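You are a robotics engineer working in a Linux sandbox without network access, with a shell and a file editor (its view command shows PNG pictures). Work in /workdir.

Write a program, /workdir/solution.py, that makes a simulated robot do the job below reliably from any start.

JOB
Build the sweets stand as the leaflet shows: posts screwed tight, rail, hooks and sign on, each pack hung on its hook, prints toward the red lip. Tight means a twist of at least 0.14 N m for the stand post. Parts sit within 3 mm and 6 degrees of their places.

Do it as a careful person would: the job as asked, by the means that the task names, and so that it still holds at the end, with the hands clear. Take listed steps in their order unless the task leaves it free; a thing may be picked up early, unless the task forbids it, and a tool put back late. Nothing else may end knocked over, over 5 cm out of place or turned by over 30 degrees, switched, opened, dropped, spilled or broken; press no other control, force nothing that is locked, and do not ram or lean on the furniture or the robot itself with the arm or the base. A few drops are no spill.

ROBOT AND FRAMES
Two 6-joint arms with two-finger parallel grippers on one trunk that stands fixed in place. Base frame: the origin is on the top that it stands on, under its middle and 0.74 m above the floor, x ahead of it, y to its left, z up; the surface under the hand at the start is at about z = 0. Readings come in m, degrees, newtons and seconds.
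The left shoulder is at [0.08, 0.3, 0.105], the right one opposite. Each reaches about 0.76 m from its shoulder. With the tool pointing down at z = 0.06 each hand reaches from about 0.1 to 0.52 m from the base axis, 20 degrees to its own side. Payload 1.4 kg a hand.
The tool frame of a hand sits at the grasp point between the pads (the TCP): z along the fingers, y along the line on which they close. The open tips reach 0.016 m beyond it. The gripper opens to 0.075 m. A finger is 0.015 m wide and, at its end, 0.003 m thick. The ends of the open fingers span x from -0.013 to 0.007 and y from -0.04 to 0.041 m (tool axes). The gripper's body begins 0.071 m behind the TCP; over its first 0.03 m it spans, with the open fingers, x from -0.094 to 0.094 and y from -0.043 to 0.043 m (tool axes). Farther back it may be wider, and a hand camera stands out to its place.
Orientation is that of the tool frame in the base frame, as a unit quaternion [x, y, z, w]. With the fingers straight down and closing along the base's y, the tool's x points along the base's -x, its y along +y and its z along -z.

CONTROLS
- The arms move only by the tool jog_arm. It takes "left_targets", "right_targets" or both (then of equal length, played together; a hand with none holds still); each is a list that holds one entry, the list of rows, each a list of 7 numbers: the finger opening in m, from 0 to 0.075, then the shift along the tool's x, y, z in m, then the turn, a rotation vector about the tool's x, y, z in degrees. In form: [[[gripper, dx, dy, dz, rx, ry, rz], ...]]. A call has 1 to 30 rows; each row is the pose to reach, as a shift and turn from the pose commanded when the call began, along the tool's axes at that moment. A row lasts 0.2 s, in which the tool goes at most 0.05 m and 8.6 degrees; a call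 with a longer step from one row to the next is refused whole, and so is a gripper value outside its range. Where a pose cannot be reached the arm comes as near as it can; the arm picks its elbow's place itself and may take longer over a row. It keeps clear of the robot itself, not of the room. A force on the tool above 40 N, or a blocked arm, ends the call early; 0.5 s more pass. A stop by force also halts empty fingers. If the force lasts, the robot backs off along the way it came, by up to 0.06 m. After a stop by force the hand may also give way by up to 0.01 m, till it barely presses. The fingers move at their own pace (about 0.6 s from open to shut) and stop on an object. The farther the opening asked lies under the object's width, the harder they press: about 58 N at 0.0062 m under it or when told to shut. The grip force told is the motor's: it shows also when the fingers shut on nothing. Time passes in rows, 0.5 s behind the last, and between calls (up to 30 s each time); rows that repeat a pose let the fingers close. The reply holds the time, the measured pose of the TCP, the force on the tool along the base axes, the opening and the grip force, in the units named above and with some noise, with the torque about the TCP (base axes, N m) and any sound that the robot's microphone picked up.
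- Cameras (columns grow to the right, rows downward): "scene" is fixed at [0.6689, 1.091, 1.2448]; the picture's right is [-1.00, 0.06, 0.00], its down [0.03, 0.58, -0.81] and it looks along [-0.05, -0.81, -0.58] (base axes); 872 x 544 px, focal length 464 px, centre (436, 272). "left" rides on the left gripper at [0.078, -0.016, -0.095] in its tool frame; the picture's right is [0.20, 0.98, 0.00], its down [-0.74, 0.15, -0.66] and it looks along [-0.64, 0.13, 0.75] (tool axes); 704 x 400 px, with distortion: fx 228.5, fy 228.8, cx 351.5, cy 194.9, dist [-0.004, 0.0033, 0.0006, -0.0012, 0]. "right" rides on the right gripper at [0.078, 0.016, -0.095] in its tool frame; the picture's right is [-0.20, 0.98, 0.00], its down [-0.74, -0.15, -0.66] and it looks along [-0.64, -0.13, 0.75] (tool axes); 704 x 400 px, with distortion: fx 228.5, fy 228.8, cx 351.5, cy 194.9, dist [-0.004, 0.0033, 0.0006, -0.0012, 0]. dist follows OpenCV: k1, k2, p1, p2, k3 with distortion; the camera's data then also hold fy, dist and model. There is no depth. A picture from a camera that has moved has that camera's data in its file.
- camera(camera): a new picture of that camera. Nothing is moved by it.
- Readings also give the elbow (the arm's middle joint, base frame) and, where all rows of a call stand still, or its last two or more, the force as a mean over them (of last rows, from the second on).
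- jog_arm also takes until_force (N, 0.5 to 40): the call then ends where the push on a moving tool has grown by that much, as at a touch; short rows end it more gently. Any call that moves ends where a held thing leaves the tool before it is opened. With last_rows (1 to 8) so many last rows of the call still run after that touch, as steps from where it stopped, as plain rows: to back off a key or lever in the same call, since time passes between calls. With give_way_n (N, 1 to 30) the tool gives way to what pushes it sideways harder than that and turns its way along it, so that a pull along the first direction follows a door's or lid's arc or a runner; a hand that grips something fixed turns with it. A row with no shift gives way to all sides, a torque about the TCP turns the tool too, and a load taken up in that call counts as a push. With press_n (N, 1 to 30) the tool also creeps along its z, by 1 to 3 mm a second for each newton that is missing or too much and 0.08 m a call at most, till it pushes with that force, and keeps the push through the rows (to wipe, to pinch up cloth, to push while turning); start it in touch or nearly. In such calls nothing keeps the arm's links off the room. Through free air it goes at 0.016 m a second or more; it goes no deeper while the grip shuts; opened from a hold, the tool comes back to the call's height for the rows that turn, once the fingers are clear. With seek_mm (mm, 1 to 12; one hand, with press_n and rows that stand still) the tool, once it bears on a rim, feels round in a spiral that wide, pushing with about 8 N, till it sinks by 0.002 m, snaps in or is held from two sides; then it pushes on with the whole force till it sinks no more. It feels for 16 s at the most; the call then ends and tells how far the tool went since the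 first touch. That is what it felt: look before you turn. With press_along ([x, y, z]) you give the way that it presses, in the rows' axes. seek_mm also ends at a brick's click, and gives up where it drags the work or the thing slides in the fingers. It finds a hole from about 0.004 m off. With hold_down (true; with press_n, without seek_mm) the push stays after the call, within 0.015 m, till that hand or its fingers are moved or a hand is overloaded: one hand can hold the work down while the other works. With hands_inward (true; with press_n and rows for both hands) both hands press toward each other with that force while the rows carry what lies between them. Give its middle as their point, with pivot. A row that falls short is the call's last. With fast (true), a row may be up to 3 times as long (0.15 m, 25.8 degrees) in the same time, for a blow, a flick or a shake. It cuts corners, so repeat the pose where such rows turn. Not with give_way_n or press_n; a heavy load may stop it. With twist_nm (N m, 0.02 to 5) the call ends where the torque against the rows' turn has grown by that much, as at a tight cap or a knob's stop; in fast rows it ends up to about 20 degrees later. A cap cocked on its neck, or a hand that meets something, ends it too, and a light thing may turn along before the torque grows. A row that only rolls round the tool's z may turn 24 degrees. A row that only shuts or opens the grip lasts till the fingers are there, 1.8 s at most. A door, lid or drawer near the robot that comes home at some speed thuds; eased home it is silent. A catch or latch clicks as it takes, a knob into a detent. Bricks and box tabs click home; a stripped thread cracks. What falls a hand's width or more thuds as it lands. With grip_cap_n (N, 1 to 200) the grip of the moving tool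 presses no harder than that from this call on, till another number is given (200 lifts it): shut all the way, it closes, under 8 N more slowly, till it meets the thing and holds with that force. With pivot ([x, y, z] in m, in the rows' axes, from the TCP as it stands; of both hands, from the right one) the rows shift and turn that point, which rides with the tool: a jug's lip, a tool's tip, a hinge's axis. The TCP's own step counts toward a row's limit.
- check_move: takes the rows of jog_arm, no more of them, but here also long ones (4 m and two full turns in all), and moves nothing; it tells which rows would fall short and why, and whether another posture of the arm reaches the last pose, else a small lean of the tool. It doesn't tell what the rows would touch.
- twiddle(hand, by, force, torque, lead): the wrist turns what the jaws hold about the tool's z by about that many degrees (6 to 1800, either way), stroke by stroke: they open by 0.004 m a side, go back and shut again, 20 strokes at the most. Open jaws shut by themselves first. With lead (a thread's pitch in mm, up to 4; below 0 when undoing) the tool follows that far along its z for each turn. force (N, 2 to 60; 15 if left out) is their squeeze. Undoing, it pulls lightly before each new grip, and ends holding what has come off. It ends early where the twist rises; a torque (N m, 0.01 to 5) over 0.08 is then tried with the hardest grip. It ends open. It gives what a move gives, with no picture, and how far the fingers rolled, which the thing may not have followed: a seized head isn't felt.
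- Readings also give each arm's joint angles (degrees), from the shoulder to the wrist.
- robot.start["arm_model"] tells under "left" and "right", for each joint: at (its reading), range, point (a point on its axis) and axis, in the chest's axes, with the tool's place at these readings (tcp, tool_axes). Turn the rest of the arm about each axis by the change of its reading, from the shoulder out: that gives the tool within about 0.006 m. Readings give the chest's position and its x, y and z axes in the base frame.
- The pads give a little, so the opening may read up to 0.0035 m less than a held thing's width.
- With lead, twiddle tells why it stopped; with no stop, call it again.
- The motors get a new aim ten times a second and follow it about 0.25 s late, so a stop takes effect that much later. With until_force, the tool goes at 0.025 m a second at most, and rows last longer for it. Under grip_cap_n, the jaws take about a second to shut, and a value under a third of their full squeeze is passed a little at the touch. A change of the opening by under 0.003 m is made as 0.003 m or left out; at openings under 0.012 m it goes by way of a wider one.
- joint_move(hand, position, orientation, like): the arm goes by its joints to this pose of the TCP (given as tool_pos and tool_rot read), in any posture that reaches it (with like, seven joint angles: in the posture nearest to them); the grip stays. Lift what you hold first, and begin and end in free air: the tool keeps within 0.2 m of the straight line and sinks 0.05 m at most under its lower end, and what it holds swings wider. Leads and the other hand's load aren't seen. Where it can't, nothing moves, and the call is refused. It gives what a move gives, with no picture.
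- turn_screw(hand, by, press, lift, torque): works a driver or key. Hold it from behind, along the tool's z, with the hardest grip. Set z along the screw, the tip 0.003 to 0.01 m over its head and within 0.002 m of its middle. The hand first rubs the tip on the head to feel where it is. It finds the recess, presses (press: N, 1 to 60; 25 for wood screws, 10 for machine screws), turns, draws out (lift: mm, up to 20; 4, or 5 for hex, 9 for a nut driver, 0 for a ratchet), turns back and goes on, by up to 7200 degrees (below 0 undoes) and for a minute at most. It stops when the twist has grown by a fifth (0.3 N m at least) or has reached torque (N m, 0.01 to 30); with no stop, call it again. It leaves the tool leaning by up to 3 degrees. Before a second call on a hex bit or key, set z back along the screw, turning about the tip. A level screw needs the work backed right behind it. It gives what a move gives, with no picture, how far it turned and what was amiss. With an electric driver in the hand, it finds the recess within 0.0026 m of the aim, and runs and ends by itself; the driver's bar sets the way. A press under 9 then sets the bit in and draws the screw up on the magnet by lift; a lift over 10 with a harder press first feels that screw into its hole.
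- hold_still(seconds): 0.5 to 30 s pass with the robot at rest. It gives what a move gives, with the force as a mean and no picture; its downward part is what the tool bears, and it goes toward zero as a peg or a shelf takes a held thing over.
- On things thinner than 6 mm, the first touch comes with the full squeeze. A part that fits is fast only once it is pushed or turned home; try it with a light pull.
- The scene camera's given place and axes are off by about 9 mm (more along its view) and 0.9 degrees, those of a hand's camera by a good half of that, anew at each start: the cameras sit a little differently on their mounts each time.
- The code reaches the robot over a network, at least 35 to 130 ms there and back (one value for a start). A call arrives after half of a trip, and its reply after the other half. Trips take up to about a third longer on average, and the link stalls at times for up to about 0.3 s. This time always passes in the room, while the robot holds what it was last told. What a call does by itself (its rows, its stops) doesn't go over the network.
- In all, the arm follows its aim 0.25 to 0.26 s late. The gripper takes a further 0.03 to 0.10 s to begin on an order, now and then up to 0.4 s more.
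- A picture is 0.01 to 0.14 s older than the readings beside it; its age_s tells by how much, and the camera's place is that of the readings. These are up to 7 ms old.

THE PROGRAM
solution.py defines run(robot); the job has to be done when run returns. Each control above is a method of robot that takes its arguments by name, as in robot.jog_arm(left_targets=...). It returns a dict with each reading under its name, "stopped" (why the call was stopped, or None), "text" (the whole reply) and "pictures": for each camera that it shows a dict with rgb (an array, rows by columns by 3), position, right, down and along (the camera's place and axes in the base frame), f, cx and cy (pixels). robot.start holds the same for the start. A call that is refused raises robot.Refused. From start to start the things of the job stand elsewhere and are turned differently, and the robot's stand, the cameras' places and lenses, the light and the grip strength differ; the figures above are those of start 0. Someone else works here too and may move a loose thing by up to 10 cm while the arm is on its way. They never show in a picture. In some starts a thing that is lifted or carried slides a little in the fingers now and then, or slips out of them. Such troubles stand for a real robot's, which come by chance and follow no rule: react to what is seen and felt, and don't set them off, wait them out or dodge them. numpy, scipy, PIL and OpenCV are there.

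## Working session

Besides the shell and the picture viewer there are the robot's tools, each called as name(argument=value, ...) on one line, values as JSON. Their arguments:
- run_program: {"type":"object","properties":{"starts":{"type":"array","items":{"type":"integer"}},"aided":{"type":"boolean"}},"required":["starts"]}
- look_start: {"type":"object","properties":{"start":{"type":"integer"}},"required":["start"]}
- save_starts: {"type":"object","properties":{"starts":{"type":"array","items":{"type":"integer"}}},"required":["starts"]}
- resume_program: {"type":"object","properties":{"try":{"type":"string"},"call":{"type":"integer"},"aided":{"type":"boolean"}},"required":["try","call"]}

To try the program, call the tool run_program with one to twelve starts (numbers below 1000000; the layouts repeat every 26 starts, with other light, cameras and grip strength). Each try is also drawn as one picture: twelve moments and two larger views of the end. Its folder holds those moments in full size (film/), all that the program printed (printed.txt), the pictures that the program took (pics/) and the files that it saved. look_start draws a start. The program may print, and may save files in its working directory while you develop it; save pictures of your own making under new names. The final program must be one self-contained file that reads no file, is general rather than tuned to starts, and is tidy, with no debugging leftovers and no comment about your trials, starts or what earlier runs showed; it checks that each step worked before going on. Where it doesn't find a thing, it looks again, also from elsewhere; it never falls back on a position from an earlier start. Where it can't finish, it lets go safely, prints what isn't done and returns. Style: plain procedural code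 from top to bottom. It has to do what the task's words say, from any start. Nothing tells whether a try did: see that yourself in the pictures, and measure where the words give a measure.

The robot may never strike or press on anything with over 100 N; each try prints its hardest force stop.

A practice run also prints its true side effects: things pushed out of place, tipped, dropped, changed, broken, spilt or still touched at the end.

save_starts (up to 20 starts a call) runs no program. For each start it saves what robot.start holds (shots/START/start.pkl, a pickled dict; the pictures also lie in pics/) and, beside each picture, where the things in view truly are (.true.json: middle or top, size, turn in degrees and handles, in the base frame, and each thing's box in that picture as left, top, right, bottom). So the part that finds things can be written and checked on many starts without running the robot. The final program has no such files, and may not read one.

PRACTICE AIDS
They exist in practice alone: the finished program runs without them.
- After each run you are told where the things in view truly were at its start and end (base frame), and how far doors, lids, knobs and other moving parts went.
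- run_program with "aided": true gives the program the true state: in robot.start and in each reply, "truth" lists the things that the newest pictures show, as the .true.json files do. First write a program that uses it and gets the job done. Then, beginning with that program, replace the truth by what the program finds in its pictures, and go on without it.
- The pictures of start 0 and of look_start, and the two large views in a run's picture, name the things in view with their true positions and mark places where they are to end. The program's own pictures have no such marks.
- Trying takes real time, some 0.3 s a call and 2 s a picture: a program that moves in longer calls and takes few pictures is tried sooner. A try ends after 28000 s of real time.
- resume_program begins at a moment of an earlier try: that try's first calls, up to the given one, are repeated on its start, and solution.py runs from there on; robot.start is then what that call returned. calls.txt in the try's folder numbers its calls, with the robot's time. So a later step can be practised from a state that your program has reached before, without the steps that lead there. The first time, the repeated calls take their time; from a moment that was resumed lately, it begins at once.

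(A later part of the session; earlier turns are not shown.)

run_program(starts=[49,50,51,52,53,54,55,56,57,58])

```text
start 49: the program ran to its end; ended at 861 s after 538 calls; force stops 0; side effects: none; picture: runs/052_start49/film.png
truly, at the start (base frame, m): hook rail middle [0.325, -0.034, 0.016], turned 89.0 degrees; header sign middle [0.4, -0.034, 0.037], turned 91.0 degrees; display hook middle [0.362, 0.211, 0.028], turned 90.0 degrees; haw flakes pack middle [0.27, -0.279, 0.056], turned 94.0 degrees; display hook middle [0.362, 0.266, 0.028], turned 90.0 degrees; mint drops pack middle [0.355, -0.369, 0.056], turned 87.0 degrees; display hook middle [0.277, 0.211, 0.028], turned 90.0 degrees; ginger candy pack middle [0.27, -0.369, 0.056], turned 92.0 degrees; display hook middle [0.277, 0.266, 0.028], turned 90.0 degrees; plum candy pack middle [0.355, -0.279, 0.056], turned 85.0 degrees; stand post middle [0.17, -0.279, 0.072], turned 90.0 degrees; stand post middle [0.17, 0.211, 0.072], turned 90.0 degrees; hook block middle [0.293, 0.238, 0.017], turned 90.0 degrees; spice box middle [0.355, 0.517, 0.035], turned 87.0 degrees; sesame paste jar middle [0.235, 0.52, 0.033], turned 94.0 degrees; sweets stand board middle [0.285, -0.034, 0.004], turned 90.0 degrees
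truly, at the end (base frame, m): hook rail middle [0.198, -0.034, 0.122], turned 90.0 degrees; header sign middle [0.197, -0.035, 0.159], turned 90.0 degrees; display hook middle [0.226, 0.083, 0.13], turned 90.0 degrees; haw flakes pack middle [0.237, -0.152, 0.101], turned 90.0 degrees; display hook middle [0.226, 0.005, 0.13], turned 90.0 degrees; mint drops pack middle [0.238, -0.074, 0.102], turned 90.0 degrees; display hook middle [0.226, -0.073, 0.13], turned 90.0 degrees; ginger candy pack middle [0.237, 0.005, 0.102], turned 90.0 degrees; display hook middle [0.226, -0.152, 0.13], turned 90.0 degrees; plum candy pack middle [0.238, 0.083, 0.102], turned 90.0 degrees; stand post middle [0.198, -0.2, 0.082], turned 119.0 degrees; stand post middle [0.198, 0.13, 0.082], turned 92.0 degrees; hook block middle [0.292, 0.238, 0.017], turned 90.0 degrees; spice box middle [0.355, 0.517, 0.035], turned 87.0 degrees; sesame paste jar middle [0.235, 0.52, 0.033], turned 94.0 degrees; sweets stand board middle [0.285, -0.035, 0.004], turned 90.0 degrees

start 50: the program ran to its end; ended at 859 s after 578 calls; force stops 0; side effects: none; picture: runs/052_start50/film.png
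truly, at the start (base frame, m): hook rail middle [0.325, -0.034, 0.016], turned 89.0 degrees; header sign middle [0.4, -0.034, 0.037], turned 91.0 degrees; display hook middle [0.362, 0.211, 0.028], turned 90.0 degrees; haw flakes pack middle [0.27, -0.279, 0.056], turned 94.0 degrees; display hook middle [0.362, 0.266, 0.028], turned 90.0 degrees; mint drops pack middle [0.355, -0.369, 0.056], turned 87.0 degrees; display hook middle [0.277, 0.211, 0.028], turned 90.0 degrees; ginger candy pack middle [0.27, -0.369, 0.056], turned 92.0 degrees; display hook middle [0.277, 0.266, 0.028], turned 90.0 degrees; plum candy pack middle [0.355, -0.279, 0.056], turned 85.0 degrees; stand post middle [0.17, -0.279, 0.072], turned 90.0 degrees; stand post middle [0.17, 0.211, 0.072], turned 90.0 degrees; hook block middle [0.293, 0.238, 0.017], turned 90.0 degrees; spice box middle [0.355, 0.517, 0.035], turned 87.0 degrees; sesame paste jar middle [0.235, 0.52, 0.033], turned 94.0 degrees; sweets stand board middle [0.285, -0.034, 0.004], turned 90.0 degrees
truly, at the end (base frame, m): hook rail middle [0.198, -0.035, 0.122], turned 90.0 degrees; header sign middle [0.197, -0.035, 0.159], turned 90.0 degrees; display hook middle [0.226, 0.082, 0.13], turned 90.0 degrees; haw flakes pack middle [0.237, -0.152, 0.101], turned 90.0 degrees; display hook middle [0.226, 0.004, 0.13], turned 90.0 degrees; mint drops pack middle [0.237, -0.073, 0.101], turned 90.0 degrees; display hook middle [0.226, -0.073, 0.13], turned 90.0 degrees; ginger candy pack middle [0.237, 0.003, 0.101], turned 90.0 degrees; display hook middle [0.226, -0.152, 0.13], turned 90.0 degrees; plum candy pack middle [0.237, 0.081, 0.101], turned 90.0 degrees; stand post middle [0.198, -0.2, 0.082], turned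 89.0 degrees; stand post middle [0.197, 0.13, 0.082], turned 81.0 degrees; hook block middle [0.291, 0.238, 0.017], turned 90.0 degrees; spice box middle [0.355, 0.517, 0.035], turned 87.0 degrees; sesame paste jar middle [0.235, 0.52, 0.033], turned 94.0 degrees; sweets stand board middle [0.285, -0.035, 0.004], turned 90.0 degrees
Trouble: the green pack has slipped out of the fingers

start 51: the program ran to its end; ended at 925 s after 608 calls; force stops 0; side effects: none; picture: runs/052_start51/film.png
truly, at the start (base frame, m): hook rail middle [0.325, -0.034, 0.016], turned 89.0 degrees; header sign middle [0.4, -0.034, 0.037], turned 91.0 degrees; display hook middle [0.362, 0.211, 0.028], turned 90.0 degrees; haw flakes pack middle [0.27, -0.279, 0.056], turned 94.0 degrees; display hook middle [0.362, 0.266, 0.028], turned 90.0 degrees; mint drops pack middle [0.355, -0.369, 0.056], turned 87.0 degrees; display hook middle [0.277, 0.211, 0.028], turned 90.0 degrees; ginger candy pack middle [0.27, -0.369, 0.056], turned 92.0 degrees; display hook middle [0.277, 0.266, 0.028], turned 90.0 degrees; plum candy pack middle [0.355, -0.279, 0.056], turned 85.0 degrees; stand post middle [0.17, -0.279, 0.072], turned 90.0 degrees; stand post middle [0.17, 0.211, 0.072], turned 90.0 degrees; hook block middle [0.293, 0.238, 0.017], turned 90.0 degrees; spice box middle [0.355, 0.517, 0.035], turned 87.0 degrees; sesame paste jar middle [0.235, 0.52, 0.033], turned 94.0 degrees; sweets stand board middle [0.285, -0.034, 0.004], turned 90.0 degrees
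truly, at the end (base frame, m): hook rail middle [0.197, -0.035, 0.122], turned 90.0 degrees; header sign middle [0.197, -0.034, 0.159], turned 90.0 degrees; display hook middle [0.225, 0.082, 0.13], turned 90.0 degrees; haw flakes pack middle [0.236, -0.152, 0.101], turned 90.0 degrees; display hook middle [0.225, 0.004, 0.13], turned 90.0 degrees; mint drops pack middle [0.237, -0.075, 0.101], turned 90.0 degrees; display hook middle [0.225, -0.074, 0.13], turned 90.0 degrees; ginger candy pack middle [0.238, 0.003, 0.102], turned 90.0 degrees; display hook middle [0.225, -0.152, 0.13], turned 90.0 degrees; plum candy pack middle [0.237, 0.082, 0.101], turned 90.0 degrees; stand post middle [0.197, -0.2, 0.082], turned 79.0 degrees; stand post middle [0.198, 0.13, 0.082], turned 93.0 degrees; hook block middle [0.291, 0.238, 0.017], turned 90.0 degrees; spice box middle [0.355, 0.517, 0.035], turned 87.0 degrees; sesame paste jar middle [0.235, 0.52, 0.033], turned 94.0 degrees; sweets stand board middle [0.285, -0.035, 0.004], turned 90.0 degrees

start 52: the program ran to its end; ended at 834 s after 567 calls; force stops 0; side effects: none; picture: runs/052_start52/film.png
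truly, at the start (base frame, m): hook rail middle [0.325, -0.034, 0.016], turned 89.0 degrees; header sign middle [0.4, -0.034, 0.037], turned 91.0 degrees; display hook middle [0.362, 0.211, 0.028], turned 90.0 degrees; haw flakes pack middle [0.27, -0.279, 0.056], turned 94.0 degrees; display hook middle [0.362, 0.266, 0.028], turned 90.0 degrees; mint drops pack middle [0.355, -0.369, 0.056], turned 87.0 degrees; ginger candy pack middle [0.27, -0.369, 0.056], turned 92.0 degrees; plum candy pack middle [0.355, -0.279, 0.056], turned 85.0 degrees; stand post middle [0.17, -0.279, 0.072], turned 89.0 degrees; stand post middle [0.17, 0.211, 0.072], turned 90.0 degrees; hook block middle [0.293, 0.238, 0.017], turned 90.0 degrees; spice box middle [0.355, 0.517, 0.035], turned 87.0 degrees; sesame paste jar middle [0.235, 0.52, 0.033], turned 94.0 degrees; sweets stand board middle [0.285, -0.034, 0.004], turned 90.0 degrees; stand foot middle [0.225, -0.034, 0.019], turned 90.0 degrees; tea box middle [0.365, 0.62, 0.038], turned 96.0 degrees
truly, at the end (base frame, m): hook rail middle [0.198, -0.034, 0.122], turned 90.0 degrees; header sign middle [0.197, -0.035, 0.159], turned 90.0 degrees; display hook middle [0.226, 0.082, 0.13], turned 90.0 degrees; haw flakes pack middle [0.238, -0.151, 0.101], turned 89.0 degrees; display hook middle [0.226, 0.004, 0.13], turned 90.0 degrees; mint drops pack middle [0.236, -0.074, 0.101], turned 90.0 degrees; display hook middle [0.226, -0.074, 0.13], turned 90.0 degrees; ginger candy pack middle [0.238, 0.004, 0.102], turned 90.0 degrees; display hook middle [0.226, -0.151, 0.13], turned 90.0 degrees; plum candy pack middle [0.238, 0.082, 0.101], turned 90.0 degrees; stand post middle [0.198, -0.2, 0.082], turned 107.0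 degrees; stand post middle [0.198, 0.13, 0.082], turned 101.0 degrees; hook block middle [0.292, 0.238, 0.017], turned 90.0 degrees; spice box middle [0.355, 0.517, 0.035], turned 87.0 degrees; sesame paste jar middle [0.235, 0.52, 0.033], turned 94.0 degrees; sweets stand board middle [0.285, -0.034, 0.004], turned 90.0 degrees

start 53: the program ran to its end; ended at 904 s after 599 calls; force stops 0; side effects: none; picture: runs/052_start53/film.png
truly, at the start (base frame, m): hook rail middle [0.325, -0.034, 0.016], turned 89.0 degrees; header sign middle [0.4, -0.034, 0.037], turned 91.0 degrees; display hook middle [0.362, 0.211, 0.028], turned 90.0 degrees; haw flakes pack middle [0.27, -0.279, 0.056], turned 94.0 degrees; display hook middle [0.362, 0.266, 0.028], turned 90.0 degrees; mint drops pack middle [0.355, -0.369, 0.056], turned 87.0 degrees; ginger candy pack middle [0.27, -0.369, 0.056], turned 92.0 degrees; display hook middle [0.277, 0.266, 0.028], turned 90.0 degrees; plum candy pack middle [0.355, -0.279, 0.056], turned 85.0 degrees; stand post middle [0.17, -0.279, 0.072], turned 90.0 degrees; stand post middle [0.17, 0.211, 0.072], turned 90.0 degrees; hook block middle [0.293, 0.238, 0.017], turned 90.0 degrees; spice box middle [0.355, 0.517, 0.035], turned 87.0 degrees; sesame paste jar middle [0.235, 0.52, 0.033], turned 94.0 degrees; sweets stand board middle [0.285, -0.034, 0.004], turned 90.0 degrees; stand foot middle [0.225, -0.034, 0.019], turned 90.0 degrees
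truly, at the end (base frame, m): hook rail middle [0.198, -0.034, 0.122], turned 90.0 degrees; header sign middle [0.198, -0.035, 0.159], turned 90.0 degrees; display hook middle [0.226, 0.082, 0.13], turned 90.0 degrees; haw flakes pack middle [0.237, -0.151, 0.101], turned 90.0 degrees; display hook middle [0.226, -0.074, 0.13], turned 90.0 degrees; mint drops pack middle [0.237, -0.074, 0.101], turned 90.0 degrees; display hook middle [0.226, 0.005, 0.13], turned 90.0 degrees; ginger candy pack middle [0.237, 0.005, 0.101], turned 90.0 degrees; display hook middle [0.226, -0.151, 0.13], turned 90.0 degrees; plum candy pack middle [0.238, 0.082, 0.102], turned 90.0 degrees; stand post middle [0.198, 0.13, 0.082], turned 80.0 degrees; hook block middle [0.292, 0.238, 0.017], turned 90.0 degrees; spice box middle [0.355, 0.517, 0.035], turned 87.0 degrees; sesame paste jar middle [0.235, 0.52, 0.033], turned 94.0 degrees; sweets stand board middle [0.285, -0.035, 0.004], turned 90.0 degrees; stand foot middle [0.224, -0.035, 0.019], turned 90.0 degrees
Trouble: the hook 4 is not where the hand reached for it

start 54: the program ran to its end; ended at 836 s after 559 calls; force stops 0; side effects: none; picture: runs/052_start54/film.png
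truly, at the start (base frame, m): hook rail middle [0.325, -0.034, 0.016], turned 89.0 degrees; header sign middle [0.4, -0.034, 0.037], turned 91.0 degrees; display hook middle [0.362, 0.211, 0.028], turned 90.0 degrees; haw flakes pack middle [0.27, -0.279, 0.056], turned 94.0 degrees; display hook middle [0.362, 0.266, 0.028], turned 90.0 degrees; mint drops pack middle [0.355, -0.369, 0.056], turned 87.0 degrees; ginger candy pack middle [0.27, -0.369, 0.056], turned 92.0 degrees; display hook middle [0.277, 0.266, 0.028], turned 90.0 degrees; plum candy pack middle [0.355, -0.279, 0.056], turned 85.0 degrees; stand post middle [0.17, -0.279, 0.072], turned 89.0 degrees; stand post middle [0.17, 0.211, 0.072], turned 90.0 degrees; hook block middle [0.293, 0.238, 0.017], turned 90.0 degrees; spice box middle [0.355, 0.517, 0.035], turned 87.0 degrees; sesame paste jar middle [0.235, 0.52, 0.033], turned 94.0 degrees; sweets stand board middle [0.285, -0.034, 0.004], turned 90.0 degrees; stand foot middle [0.225, -0.034, 0.019], turned 90.0 degrees
truly, at the end (base frame, m): hook rail middle [0.198, -0.035, 0.122], turned 90.0 degrees; header sign middle [0.197, -0.036, 0.159], turned 90.0 degrees; display hook middle [0.226, 0.004, 0.13], turned 90.0 degrees; haw flakes pack middle [0.238, -0.152, 0.101], turned 90.0 degrees; display hook middle [0.226, 0.082, 0.13], turned 90.0 degrees; mint drops pack middle [0.237, -0.073, 0.102], turned 90.0 degrees; display hook middle [0.226, -0.073, 0.13], turned 90.0 degrees; ginger candy pack middle [0.237, 0.004, 0.101], turned 90.0 degrees; display hook middle [0.226, -0.152, 0.13], turned 90.0 degrees; plum candy pack middle [0.237, 0.082, 0.102], turned 91.0 degrees; stand post middle [0.198, -0.2, 0.082], turned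 85.0 degrees; stand post middle [0.197, 0.13, 0.082], turned 84.0 degrees; hook block middle [0.292, 0.238, 0.017], turned 90.0 degrees; spice box middle [0.355, 0.517, 0.035], turned 87.0 degrees; sesame paste jar middle [0.235, 0.52, 0.033], turned 94.0 degrees; sweets stand board middle [0.285, -0.035, 0.004], turned 90.0 degrees

start 55: the program ran to its end; ended at 823 s after 563 calls; force stops 0; side effects: none; picture: runs/052_start55/film.png
truly, at the start (base frame, m): hook rail middle [0.325, -0.034, 0.016], turned 89.0 degrees; header sign middle [0.4, -0.034, 0.037], turned 91.0 degrees; display hook middle [0.362, 0.211, 0.028], turned 90.0 degrees; haw flakes pack middle [0.27, -0.279, 0.056], turned 94.0 degrees; display hook middle [0.362, 0.266, 0.028], turned 90.0 degrees; mint drops pack middle [0.355, -0.369, 0.056], turned 87.0 degrees; ginger candy pack middle [0.27, -0.369, 0.056], turned 92.0 degrees; display hook middle [0.277, 0.266, 0.028], turned 90.0 degrees; plum candy pack middle [0.355, -0.279, 0.056], turned 85.0 degrees; stand post middle [0.17, -0.279, 0.072], turned 90.0 degrees; stand post middle [0.17, 0.211, 0.072], turned 90.0 degrees; hook block middle [0.293, 0.238, 0.017], turned 90.0 degrees; spice box middle [0.355, 0.517, 0.035], turned 87.0 degrees; sesame paste jar middle [0.235, 0.52, 0.033], turned 94.0 degrees; sweets stand board middle [0.285, -0.034, 0.004], turned 90.0 degrees; stand foot middle [0.225, -0.034, 0.019], turned 90.0 degrees
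truly, at the end (base frame, m): hook rail middle [0.198, -0.035, 0.122], turned 90.0 degrees; header sign middle [0.197, -0.035, 0.159], turned 90.0 degrees; display hook middle [0.226, 0.004, 0.13], turned 90.0 degrees; haw flakes pack middle [0.238, -0.152, 0.101], turned 89.0 degrees; display hook middle [0.226, 0.082, 0.13], turned 90.0 degrees; mint drops pack middle [0.237, -0.074, 0.101], turned 90.0 degrees; display hook middle [0.226, -0.074, 0.13], turned 90.0 degrees; ginger candy pack middle [0.237, 0.003, 0.101], turned 90.0 degrees; display hook middle [0.226, -0.152, 0.13], turned 90.0 degrees; plum candy pack middle [0.237, 0.082, 0.102], turned 90.0 degrees; stand post middle [0.198, -0.2, 0.082], turned 86.0 degrees; stand post middle [0.198, 0.13, 0.082], turned 88.0 degrees; hook block middle [0.291, 0.238, 0.017], turned 90.0 degrees; spice box middle [0.355, 0.517, 0.035], turned 87.0 degrees; sesame paste jar middle [0.235, 0.52, 0.033], turned 94.0 degrees; sweets stand board middle [0.285, -0.035, 0.004], turned 90.0 degrees

start 56: the program ran to its end; ended at 815 s after 558 calls; force stops 0; side effects: none; picture: runs/052_start56/film.png
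truly, at the start (base frame, m): hook rail middle [0.325, -0.034, 0.016], turned 89.0 degrees; header sign middle [0.4, -0.034, 0.037], turned 91.0 degrees; display hook middle [0.362, 0.211, 0.028], turned 90.0 degrees; haw flakes pack middle [0.27, -0.279, 0.056], turned 94.0 degrees; display hook middle [0.362, 0.266, 0.028], turned 90.0 degrees; mint drops pack middle [0.355, -0.369, 0.056], turned 87.0 degrees; display hook middle [0.277, 0.211, 0.028], turned 90.0 degrees; ginger candy pack middle [0.27, -0.369, 0.056], turned 92.0 degrees; display hook middle [0.277, 0.266, 0.028], turned 90.0 degrees; plum candy pack middle [0.355, -0.279, 0.056], turned 85.0 degrees; stand post middle [0.17, -0.279, 0.072], turned 90.0 degrees; stand post middle [0.17, 0.211, 0.072], turned 90.0 degrees; hook block middle [0.293, 0.238, 0.017], turned 90.0 degrees; spice box middle [0.355, 0.517, 0.035], turned 87.0 degrees; sesame paste jar middle [0.235, 0.52, 0.033], turned 94.0 degrees; sweets stand board middle [0.285, -0.034, 0.004], turned 90.0 degrees
truly, at the end (base frame, m): hook rail middle [0.198, -0.036, 0.122], turned 90.0 degrees; header sign middle [0.197, -0.035, 0.159], turned 90.0 degrees; display hook middle [0.226, 0.081, 0.13], turned 90.0 degrees; haw flakes pack middle [0.237, -0.152, 0.101], turned 90.0 degrees; display hook middle [0.226, 0.004, 0.13], turned 90.0 degrees; mint drops pack middle [0.238, -0.074, 0.101], turned 90.0 degrees; display hook middle [0.226, -0.075, 0.13], turned 90.0 degrees; ginger candy pack middle [0.237, 0.003, 0.101], turned 90.0 degrees; display hook middle [0.227, -0.152, 0.13], turned 90.0 degrees; stand post middle [0.198, -0.2, 0.082], turned 102.0 degrees; stand post middle [0.197, 0.13, 0.082], turned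 101.0 degrees; hook block middle [0.292, 0.238, 0.017], turned 90.0 degrees; spice box middle [0.355, 0.517, 0.035], turned 87.0 degrees; sesame paste jar middle [0.235, 0.52, 0.033], turned 94.0 degrees; sweets stand board middle [0.285, -0.035, 0.004], turned 90.0 degrees; stand foot middle [0.224, -0.035, 0.019], turned 90.0 degrees

start 57: the program ran to its end; ended at 1082 s after 714 calls; force stops 0; side effects: none; picture: runs/052_start57/film.png
truly, at the start (base frame, m): hook rail middle [0.325, -0.034, 0.016], turned 89.0 degrees; header sign middle [0.4, -0.034, 0.037], turned 91.0 degrees; display hook middle [0.362, 0.211, 0.028], turned 90.0 degrees; haw flakes pack middle [0.27, -0.279, 0.056], turned 94.0 degrees; display hook middle [0.362, 0.266, 0.028], turned 90.0 degrees; mint drops pack middle [0.355, -0.369, 0.056], turned 87.0 degrees; display hook middle [0.277, 0.211, 0.028], turned 90.0 degrees; ginger candy pack middle [0.27, -0.369, 0.056], turned 92.0 degrees; display hook middle [0.277, 0.266, 0.028], turned 90.0 degrees; plum candy pack middle [0.355, -0.279, 0.056], turned 85.0 degrees; stand post middle [0.17, -0.279, 0.072], turned 89.0 degrees; stand post middle [0.17, 0.211, 0.072], turned 90.0 degrees; hook block middle [0.293, 0.239, 0.017], turned 90.0 degrees; spice box middle [0.355, 0.517, 0.035], turned 87.0 degrees; sesame paste jar middle [0.235, 0.52, 0.033], turned 94.0 degrees; sweets stand board middle [0.285, -0.034, 0.004], turned 90.0 degrees
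truly, at the end (base frame, m): hook rail middle [0.198, -0.034, 0.122], turned 90.0 degrees; header sign middle [0.197, -0.035, 0.159], turned 90.0 degrees; display hook middle [0.226, 0.082, 0.13], turned 90.0 degrees; haw flakes pack middle [0.27, -0.28, 0.056], turned 94.0 degrees; display hook middle [0.236, -0.012, 0.027], turned -177.0 degrees; mint drops pack middle [0.355, -0.37, 0.056], turned 87.0 degrees; display hook middle [0.225, -0.075, 0.132], turned 88.0 degrees; ginger candy pack middle [0.374, -0.261, 0.056], turned 120.0 degrees; display hook middle [0.204, -0.063, 0.027], turned -29.0 degrees; stand post middle [0.197, -0.2, 0.082], turned 79.0 degrees; stand post middle [0.198, 0.13, 0.082], turned 91.0 degrees; hook block middle [0.292, 0.237, 0.017], turned 90.0 degrees; spice box middle [0.355, 0.517, 0.035], turned 87.0 degrees; sesame paste jar middle [0.235, 0.52, 0.033], turned 94.0 degrees; sweets stand board middle [0.285, -0.035, 0.004], turned 90.0 degrees; stand foot middle [0.224, -0.035, 0.019], turned 90.0 degrees
Trouble: the hook 3 did not go into its hole
Trouble: the hook 2 did not go into its hole
Trouble: the rod did not go through the yellow pack
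Trouble: the rod did not go through the yellow pack
Trouble: the rod did not go through the yellow pack
Trouble: the rod did not go through the yellow pack
Trouble: the rod did not go through the yellow pack
Trouble: the rod did not go through the yellow pack
Trouble: the rod did not go through the yellow pack
Not done: the yellow pack, the green pack, the red pack, the last check

start 58: the program ran to its end; ended at 830 s after 556 calls; force stops 0; side effects: none; picture: runs/052_start58/film.png
truly, at the start (base frame, m): hook rail middle [0.325, -0.034, 0.016], turned 89.0 degrees; header sign middle [0.4, -0.034, 0.037], turned 91.0 degrees; display hook middle [0.362, 0.211, 0.028], turned 90.0 degrees; haw flakes pack middle [0.27, -0.279, 0.056], turned 94.0 degrees; display hook middle [0.362, 0.266, 0.028], turned 90.0 degrees; mint drops pack middle [0.355, -0.369, 0.056], turned 87.0 degrees; display hook middle [0.277, 0.211, 0.028], turned 90.0 degrees; ginger candy pack middle [0.27, -0.369, 0.056], turned 92.0 degrees; display hook middle [0.277, 0.266, 0.028], turned 90.0 degrees; plum candy pack middle [0.355, -0.279, 0.056], turned 85.0 degrees; stand post middle [0.17, -0.279, 0.072], turned 90.0 degrees; stand post middle [0.17, 0.211, 0.072], turned 90.0 degrees; hook block middle [0.293, 0.238, 0.017], turned 90.0 degrees; spice box middle [0.355, 0.517, 0.035], turned 87.0 degrees; sesame paste jar middle [0.235, 0.52, 0.033], turned 94.0 degrees; sweets stand board middle [0.285, -0.034, 0.004], turned 90.0 degrees
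truly, at the end (base frame, m): hook rail middle [0.198, -0.034, 0.122], turned 90.0 degrees; header sign middle [0.197, -0.035, 0.159], turned 90.0 degrees; display hook middle [0.226, 0.005, 0.13], turned 90.0 degrees; haw flakes pack middle [0.238, -0.152, 0.101], turned 90.0 degrees; display hook middle [0.227, 0.083, 0.13], turned 90.0 degrees; mint drops pack middle [0.237, -0.074, 0.102], turned 90.0 degrees; display hook middle [0.226, -0.073, 0.13], turned 90.0 degrees; ginger candy pack middle [0.238, 0.005, 0.102], turned 90.0 degrees; display hook middle [0.226, -0.151, 0.13], turned 90.0 degrees; plum candy pack middle [0.238, 0.082, 0.102], turned 90.0 degrees; stand post middle [0.198, -0.199, 0.082], turned 96.0 degrees; stand post middle [0.198, 0.131, 0.082], turned 101.0 degrees; hook block middle [0.292, 0.238, 0.017], turned 90.0 degrees; spice box middle [0.355, 0.517, 0.035], turned 87.0 degrees; sesame paste jar middle [0.235, 0.52, 0.033], turned 94.0 degrees; sweets stand board middle [0.285, -0.034, 0.004], turned 90.0 degrees
```

```bash
cd /workdir; ls runs/052_start57 runs/052_start57/film; cat runs/052_start57/printed.txt; ls runs/052_start57/pics | wc -l
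```

```text
runs/052_start57:
calls.txt
film
film.png
pics
printed.txt
solution.py

runs/052_start57/film:
00_0s.png
01_42s.png
02_78s.png
03_114s.png
04_165s.png
05_240s.png
06_341s.png
07_477s.png
08_672s.png
09_785s.png
10_927s.png
11_1082s.png
Trouble: the hook 3 did not go into its hole
Trouble: the hook 2 did not go into its hole
Trouble: the rod did not go through the yellow pack
Trouble: the rod did not go through the yellow pack
Trouble: the rod did not go through the yellow pack
Trouble: the rod did not go through the yellow pack
Trouble: the rod did not go through the yellow pack
Trouble: the rod did not go through the yellow pack
Trouble: the rod did not go through the yellow pack
Not done: the yellow pack, the green pack, the red pack, the last check
358
```

View /workdir/runs/052_start57/film.png

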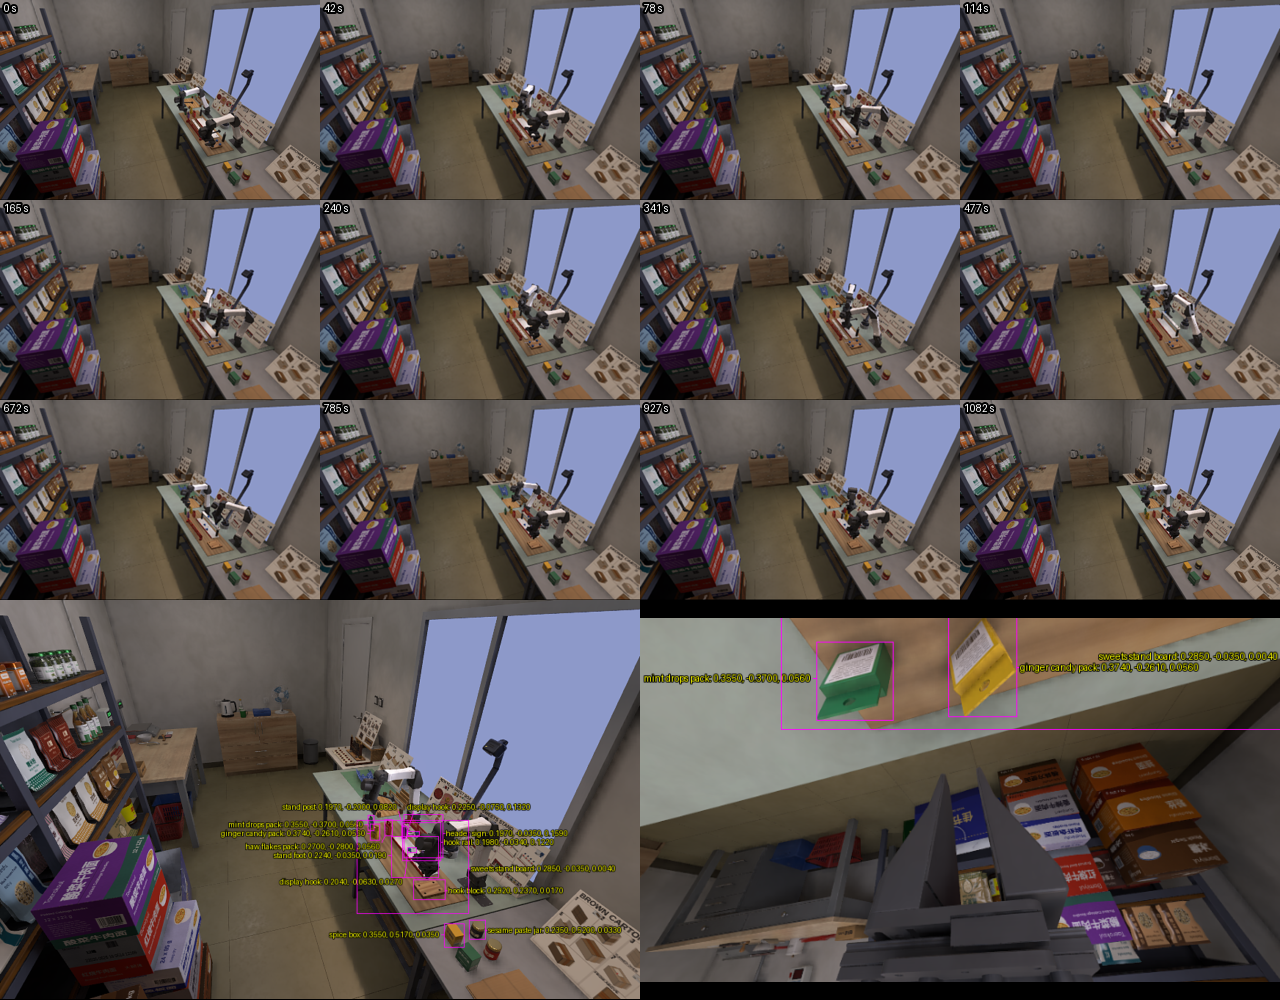

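View /workdir/runs/052_start56/film.png

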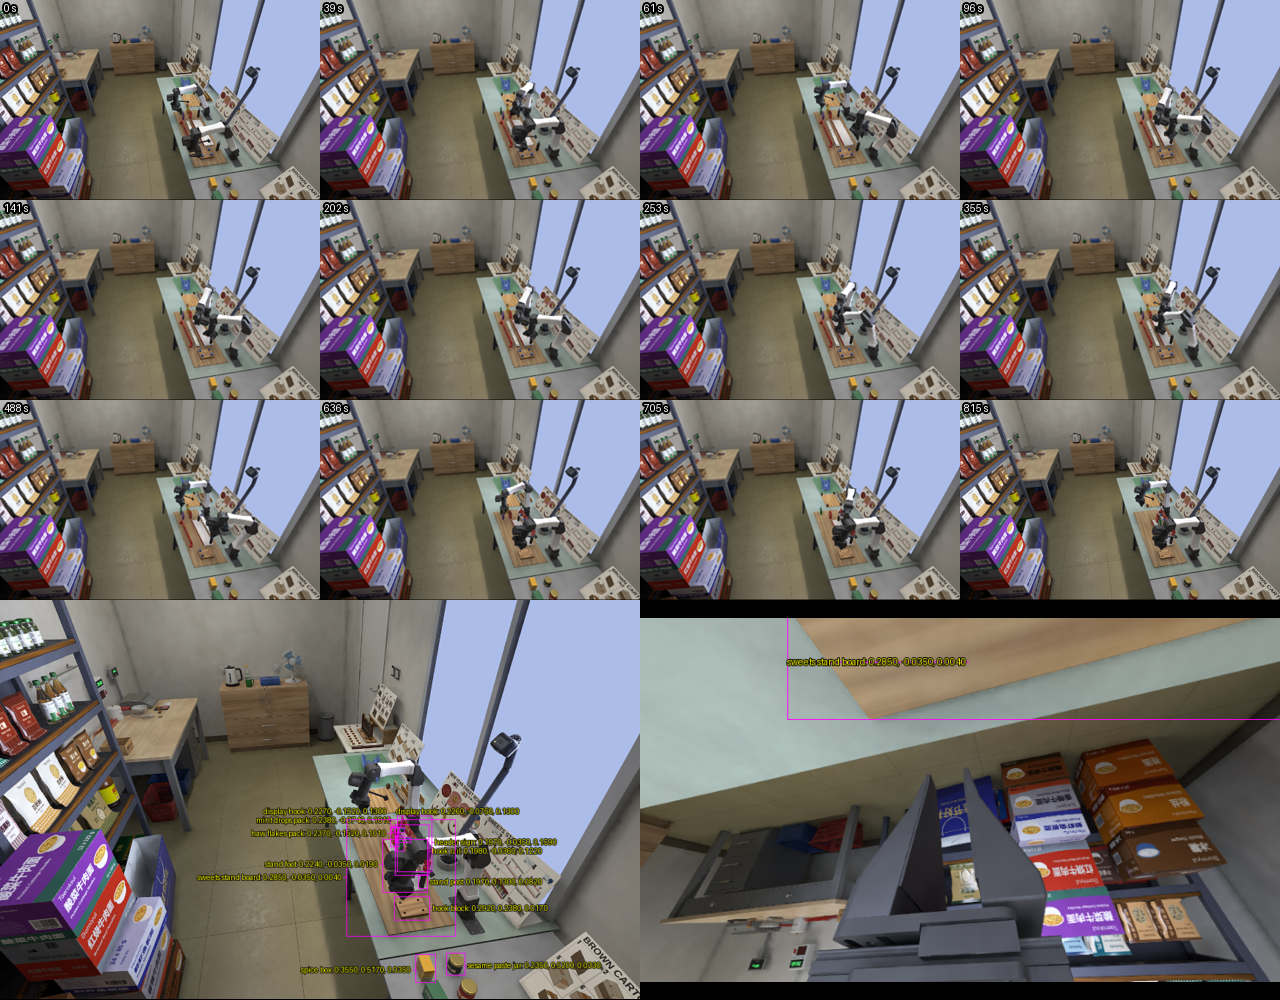

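```bash
cd /workdir; ls runs/052_start56/pics | tail -12; sed -n 1,12p runs/052_start57/calls.txt | cut -c1-220; grep -n "seek" runs/052_start57/calls.txt | cut -c1-200; cat dev/mont.py
```

```text
591_right.json
591_right.png
595_right.json
595_right.png
598_right.json
598_right.png
602_right.json
602_right.png
605_right.json
605_right.png
608_right.json
608_right.png
1 1.5 s jog_arm
2 2.3 s joint_move
3 3.7 s jog_arm
4 4.5 s joint_move
5 7.4 s jog_arm
6 7.5 s camera
7 15.8 s jog_arm
8 15.9 s camera
9 19.6 s jog_arm
10 19.8 s camera
11 22.5 s jog_arm
12 22.6 s camera
#!/usr/bin/env python
"""mont.py run n1 n2 ... : montage of overlays -> v/a.png ; env Z=1 gives centre crops"""
import cv2,numpy as np,sys,glob,os
d=glob.glob('/workdir/runs/'+sys.argv[1])[0];I=[]
for i in sys.argv[2:]:
    im=cv2.imread(f'{d}/o{int(i):03d}.jpg')
    im=im[250:650,352:1056] if os.environ.get('Z') else cv2.resize(im,(704,400),interpolation=cv2.INTER_AREA)
    im=np.ascontiguousarray(im);cv2.putText(im,i,(5,20),0,.7,(0,255,255),2);I.append(im)
if len(I)%2:I.append(I[0]*0)
cv2.imwrite('/workdir/v/a.png',np.vstack([np.hstack(I[i:i+2]) for i in range(0,len(I),2)]))
```

```bash
cd /workdir; cat > dev/pm.py <<'E'
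#!/usr/bin/env python
"""pm.py file... : montage of pictures -> v/a.png (COLS env)"""
import cv2,numpy as np,sys,os
C=int(os.environ.get('COLS',3));W=1536//C;H=W*400//704;I=[]
for f in sys.argv[1:]:
    im=cv2.resize(cv2.imread(f),(W,H),interpolation=cv2.INTER_AREA)
    if os.environ.get('R'): im=np.ascontiguousarray(im[::-1,::-1])
    cv2.putText(im,f.split('/')[-3][-7:]+' '+f.split('/')[-1][:-4],(5,18),0,.55,(0,255,255),2);I.append(im)
while len(I)%C:I.append(I[0]*0)
cv2.imwrite('/workdir/v/a.png',np.vstack([np.hstack(I[i:i+C]) for i in range(0,len(I),C)]))
E
chmod +x dev/pm.py; R=1 dev/pm.py $(for s in 49 50 51 52 53 54 55 56 58; do ls runs/052_start$s/pics/*.png | tail -1; done); ls runs/052_start57/pics/*.png | xargs -n1 basename | tr '\n' ' '
```

```text
000_left.png 000_right.png 000_scene.png 007_left.png 010_left.png 012_left.png 015_left.png 017_left.png 020_left.png 024_right.png 026_right.png 029_right.png 031_right.png 034_right.png 036_right.png 043_left.png 045_left.png 048_left.png 054_left.png 058_left.png 061_left.png 071_right.png 076_left.png 084_left.png 091_left.png 098_left.png 104_left.png 111_left.png 117_left.png 124_left.png 130_left.png 143_right.png 147_right.png 150_right.png 155_right.png 159_right.png 166_right.png 170_right.png 179_left.png 183_right.png 189_right.png 195_right.png 201_right.png 207_right.png 212_right.png 218_right.png 224_right.png 231_right.png 245_right.png 248_right.png 250_right.png 259_right.png 266_right.png 268_right.png 277_right.png 280_right.png 287_left.png 289_left.png 291_left.png 296_left.png 301_left.png 304_left.png 313_left.png 318_left.png 321_left.png 323_left.png 331_left.png 336_left.png 338_left.png 343_left.png 350_left.png 357_left.png 359_left.png 361_left.png 366_left.png 370_left.png 374_left.png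 379_left.png 388_left.png 390_left.png 392_left.png 399_left.png 404_left.png 406_left.png 408_left.png 413_left.png 418_left.png 420_left.png 428_left.png 430_left.png 432_left.png 440_left.png 447_right.png 449_right.png 451_right.png 455_right.png 462_right.png 468_right.png 474_right.png 477_right.png 482_right.png 484_right.png 486_right.png 495_right.png 499_right.png 501_right.png 504_right.png 507_right.png 509_right.png 511_right.png 517_right.png 520_right.png 526_right.png 529_right.png 531_right.png 537_right.png 541_right.png 546_right.png 548_right.png 550_right.png 555_right.png 558_right.png 560_right.png 564_right.png 566_right.png 571_right.png 575_right.png 577_right.png 582_right.png 585_right.png 587_right.png 589_right.png 595_right.png 600_right.png 602_right.png 604_right.png 607_right.png 609_right.png 614_right.png 618_right.png 624_right.png 630_right.png 632_right.png 636_right.png 638_right.png 643_right.png 649_right.png 652_right.png 657_right.png 659_right.png 662_right.png 664_right.png 670_right.png 674_right.png 680_right.png 682_right.png 684_right.png 690_right.png 694_right.png 699_right.png 701_right.png 703_right.png 708_right.png 712_right.png 715_right.png 720_right.png 723_right.png 726_right.png 728_right.png 733_right.png 738_right.png 741_right.png 744_right.png 748_right.png 750_right.png 755_right.png 759_right.png 762_right.png 767_right.png 
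```

View /workdir/v/a.png

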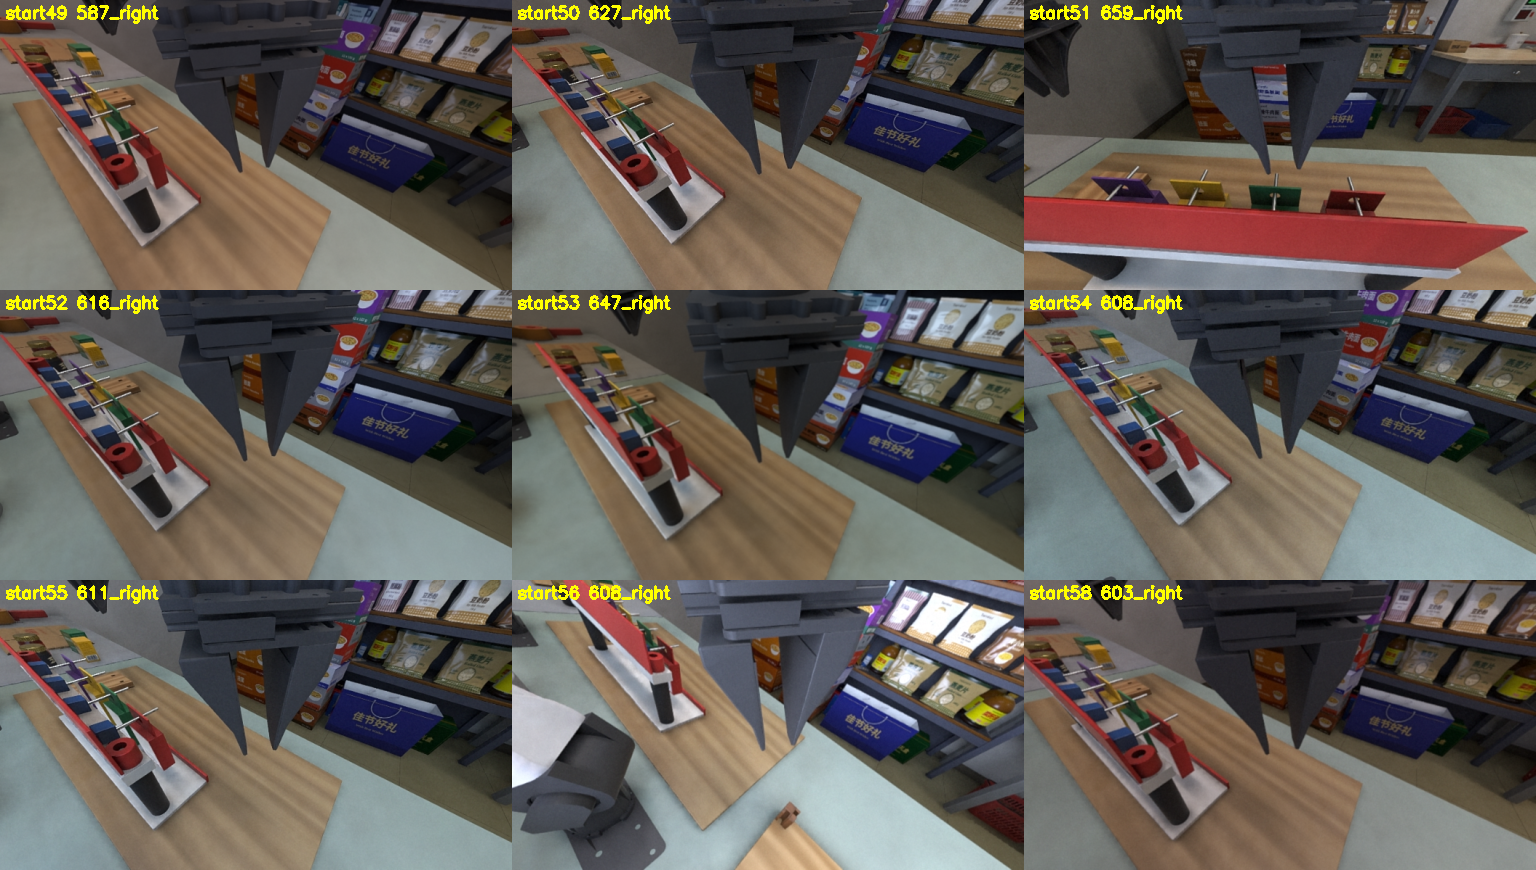

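```bash
cd /workdir; p=runs/052_start57/pics; R=1 dev/pm.py $p/{301,304,313,336,338,343,350,370,374,379,388,390}_left.png
```

```text
(no output)
```

View /workdir/v/a.png

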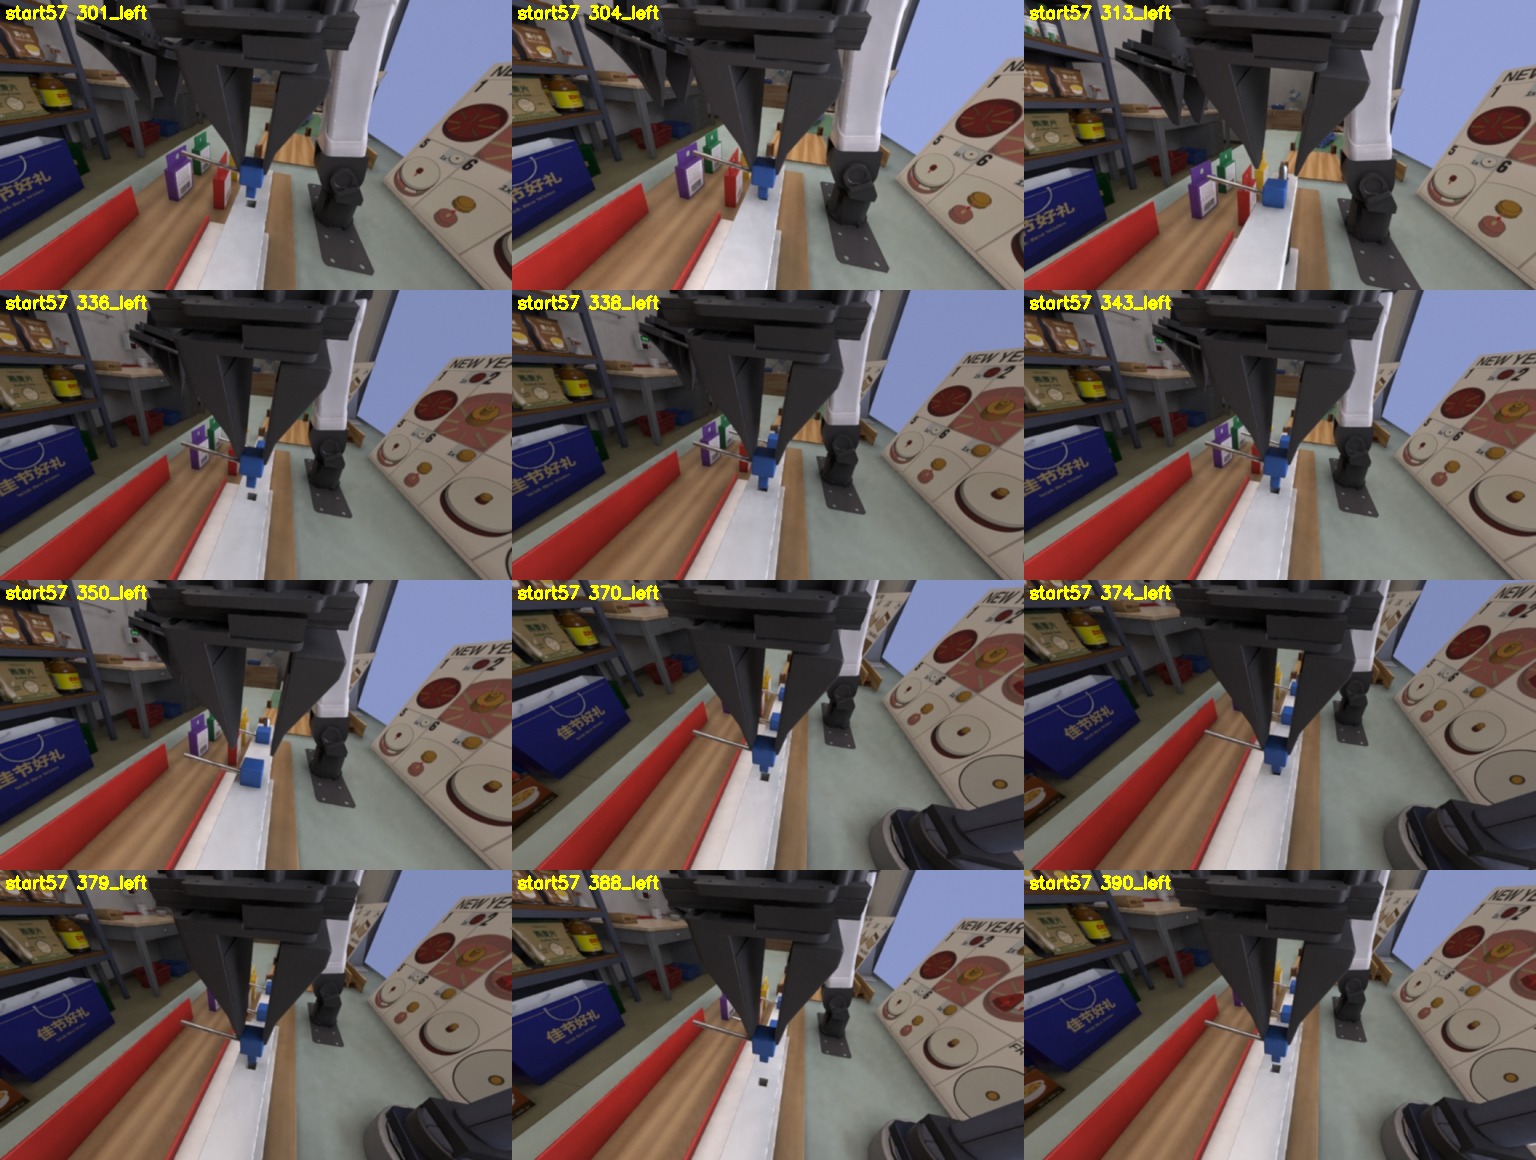

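```bash
cd /workdir; p=runs/052_start57/pics; R=1 dev/pm.py $p/{392,399,418,420,428,432,440}_left.png $p/{462,474,477,499,511,520,541,550}_right.png
```

```text
(no output)
```

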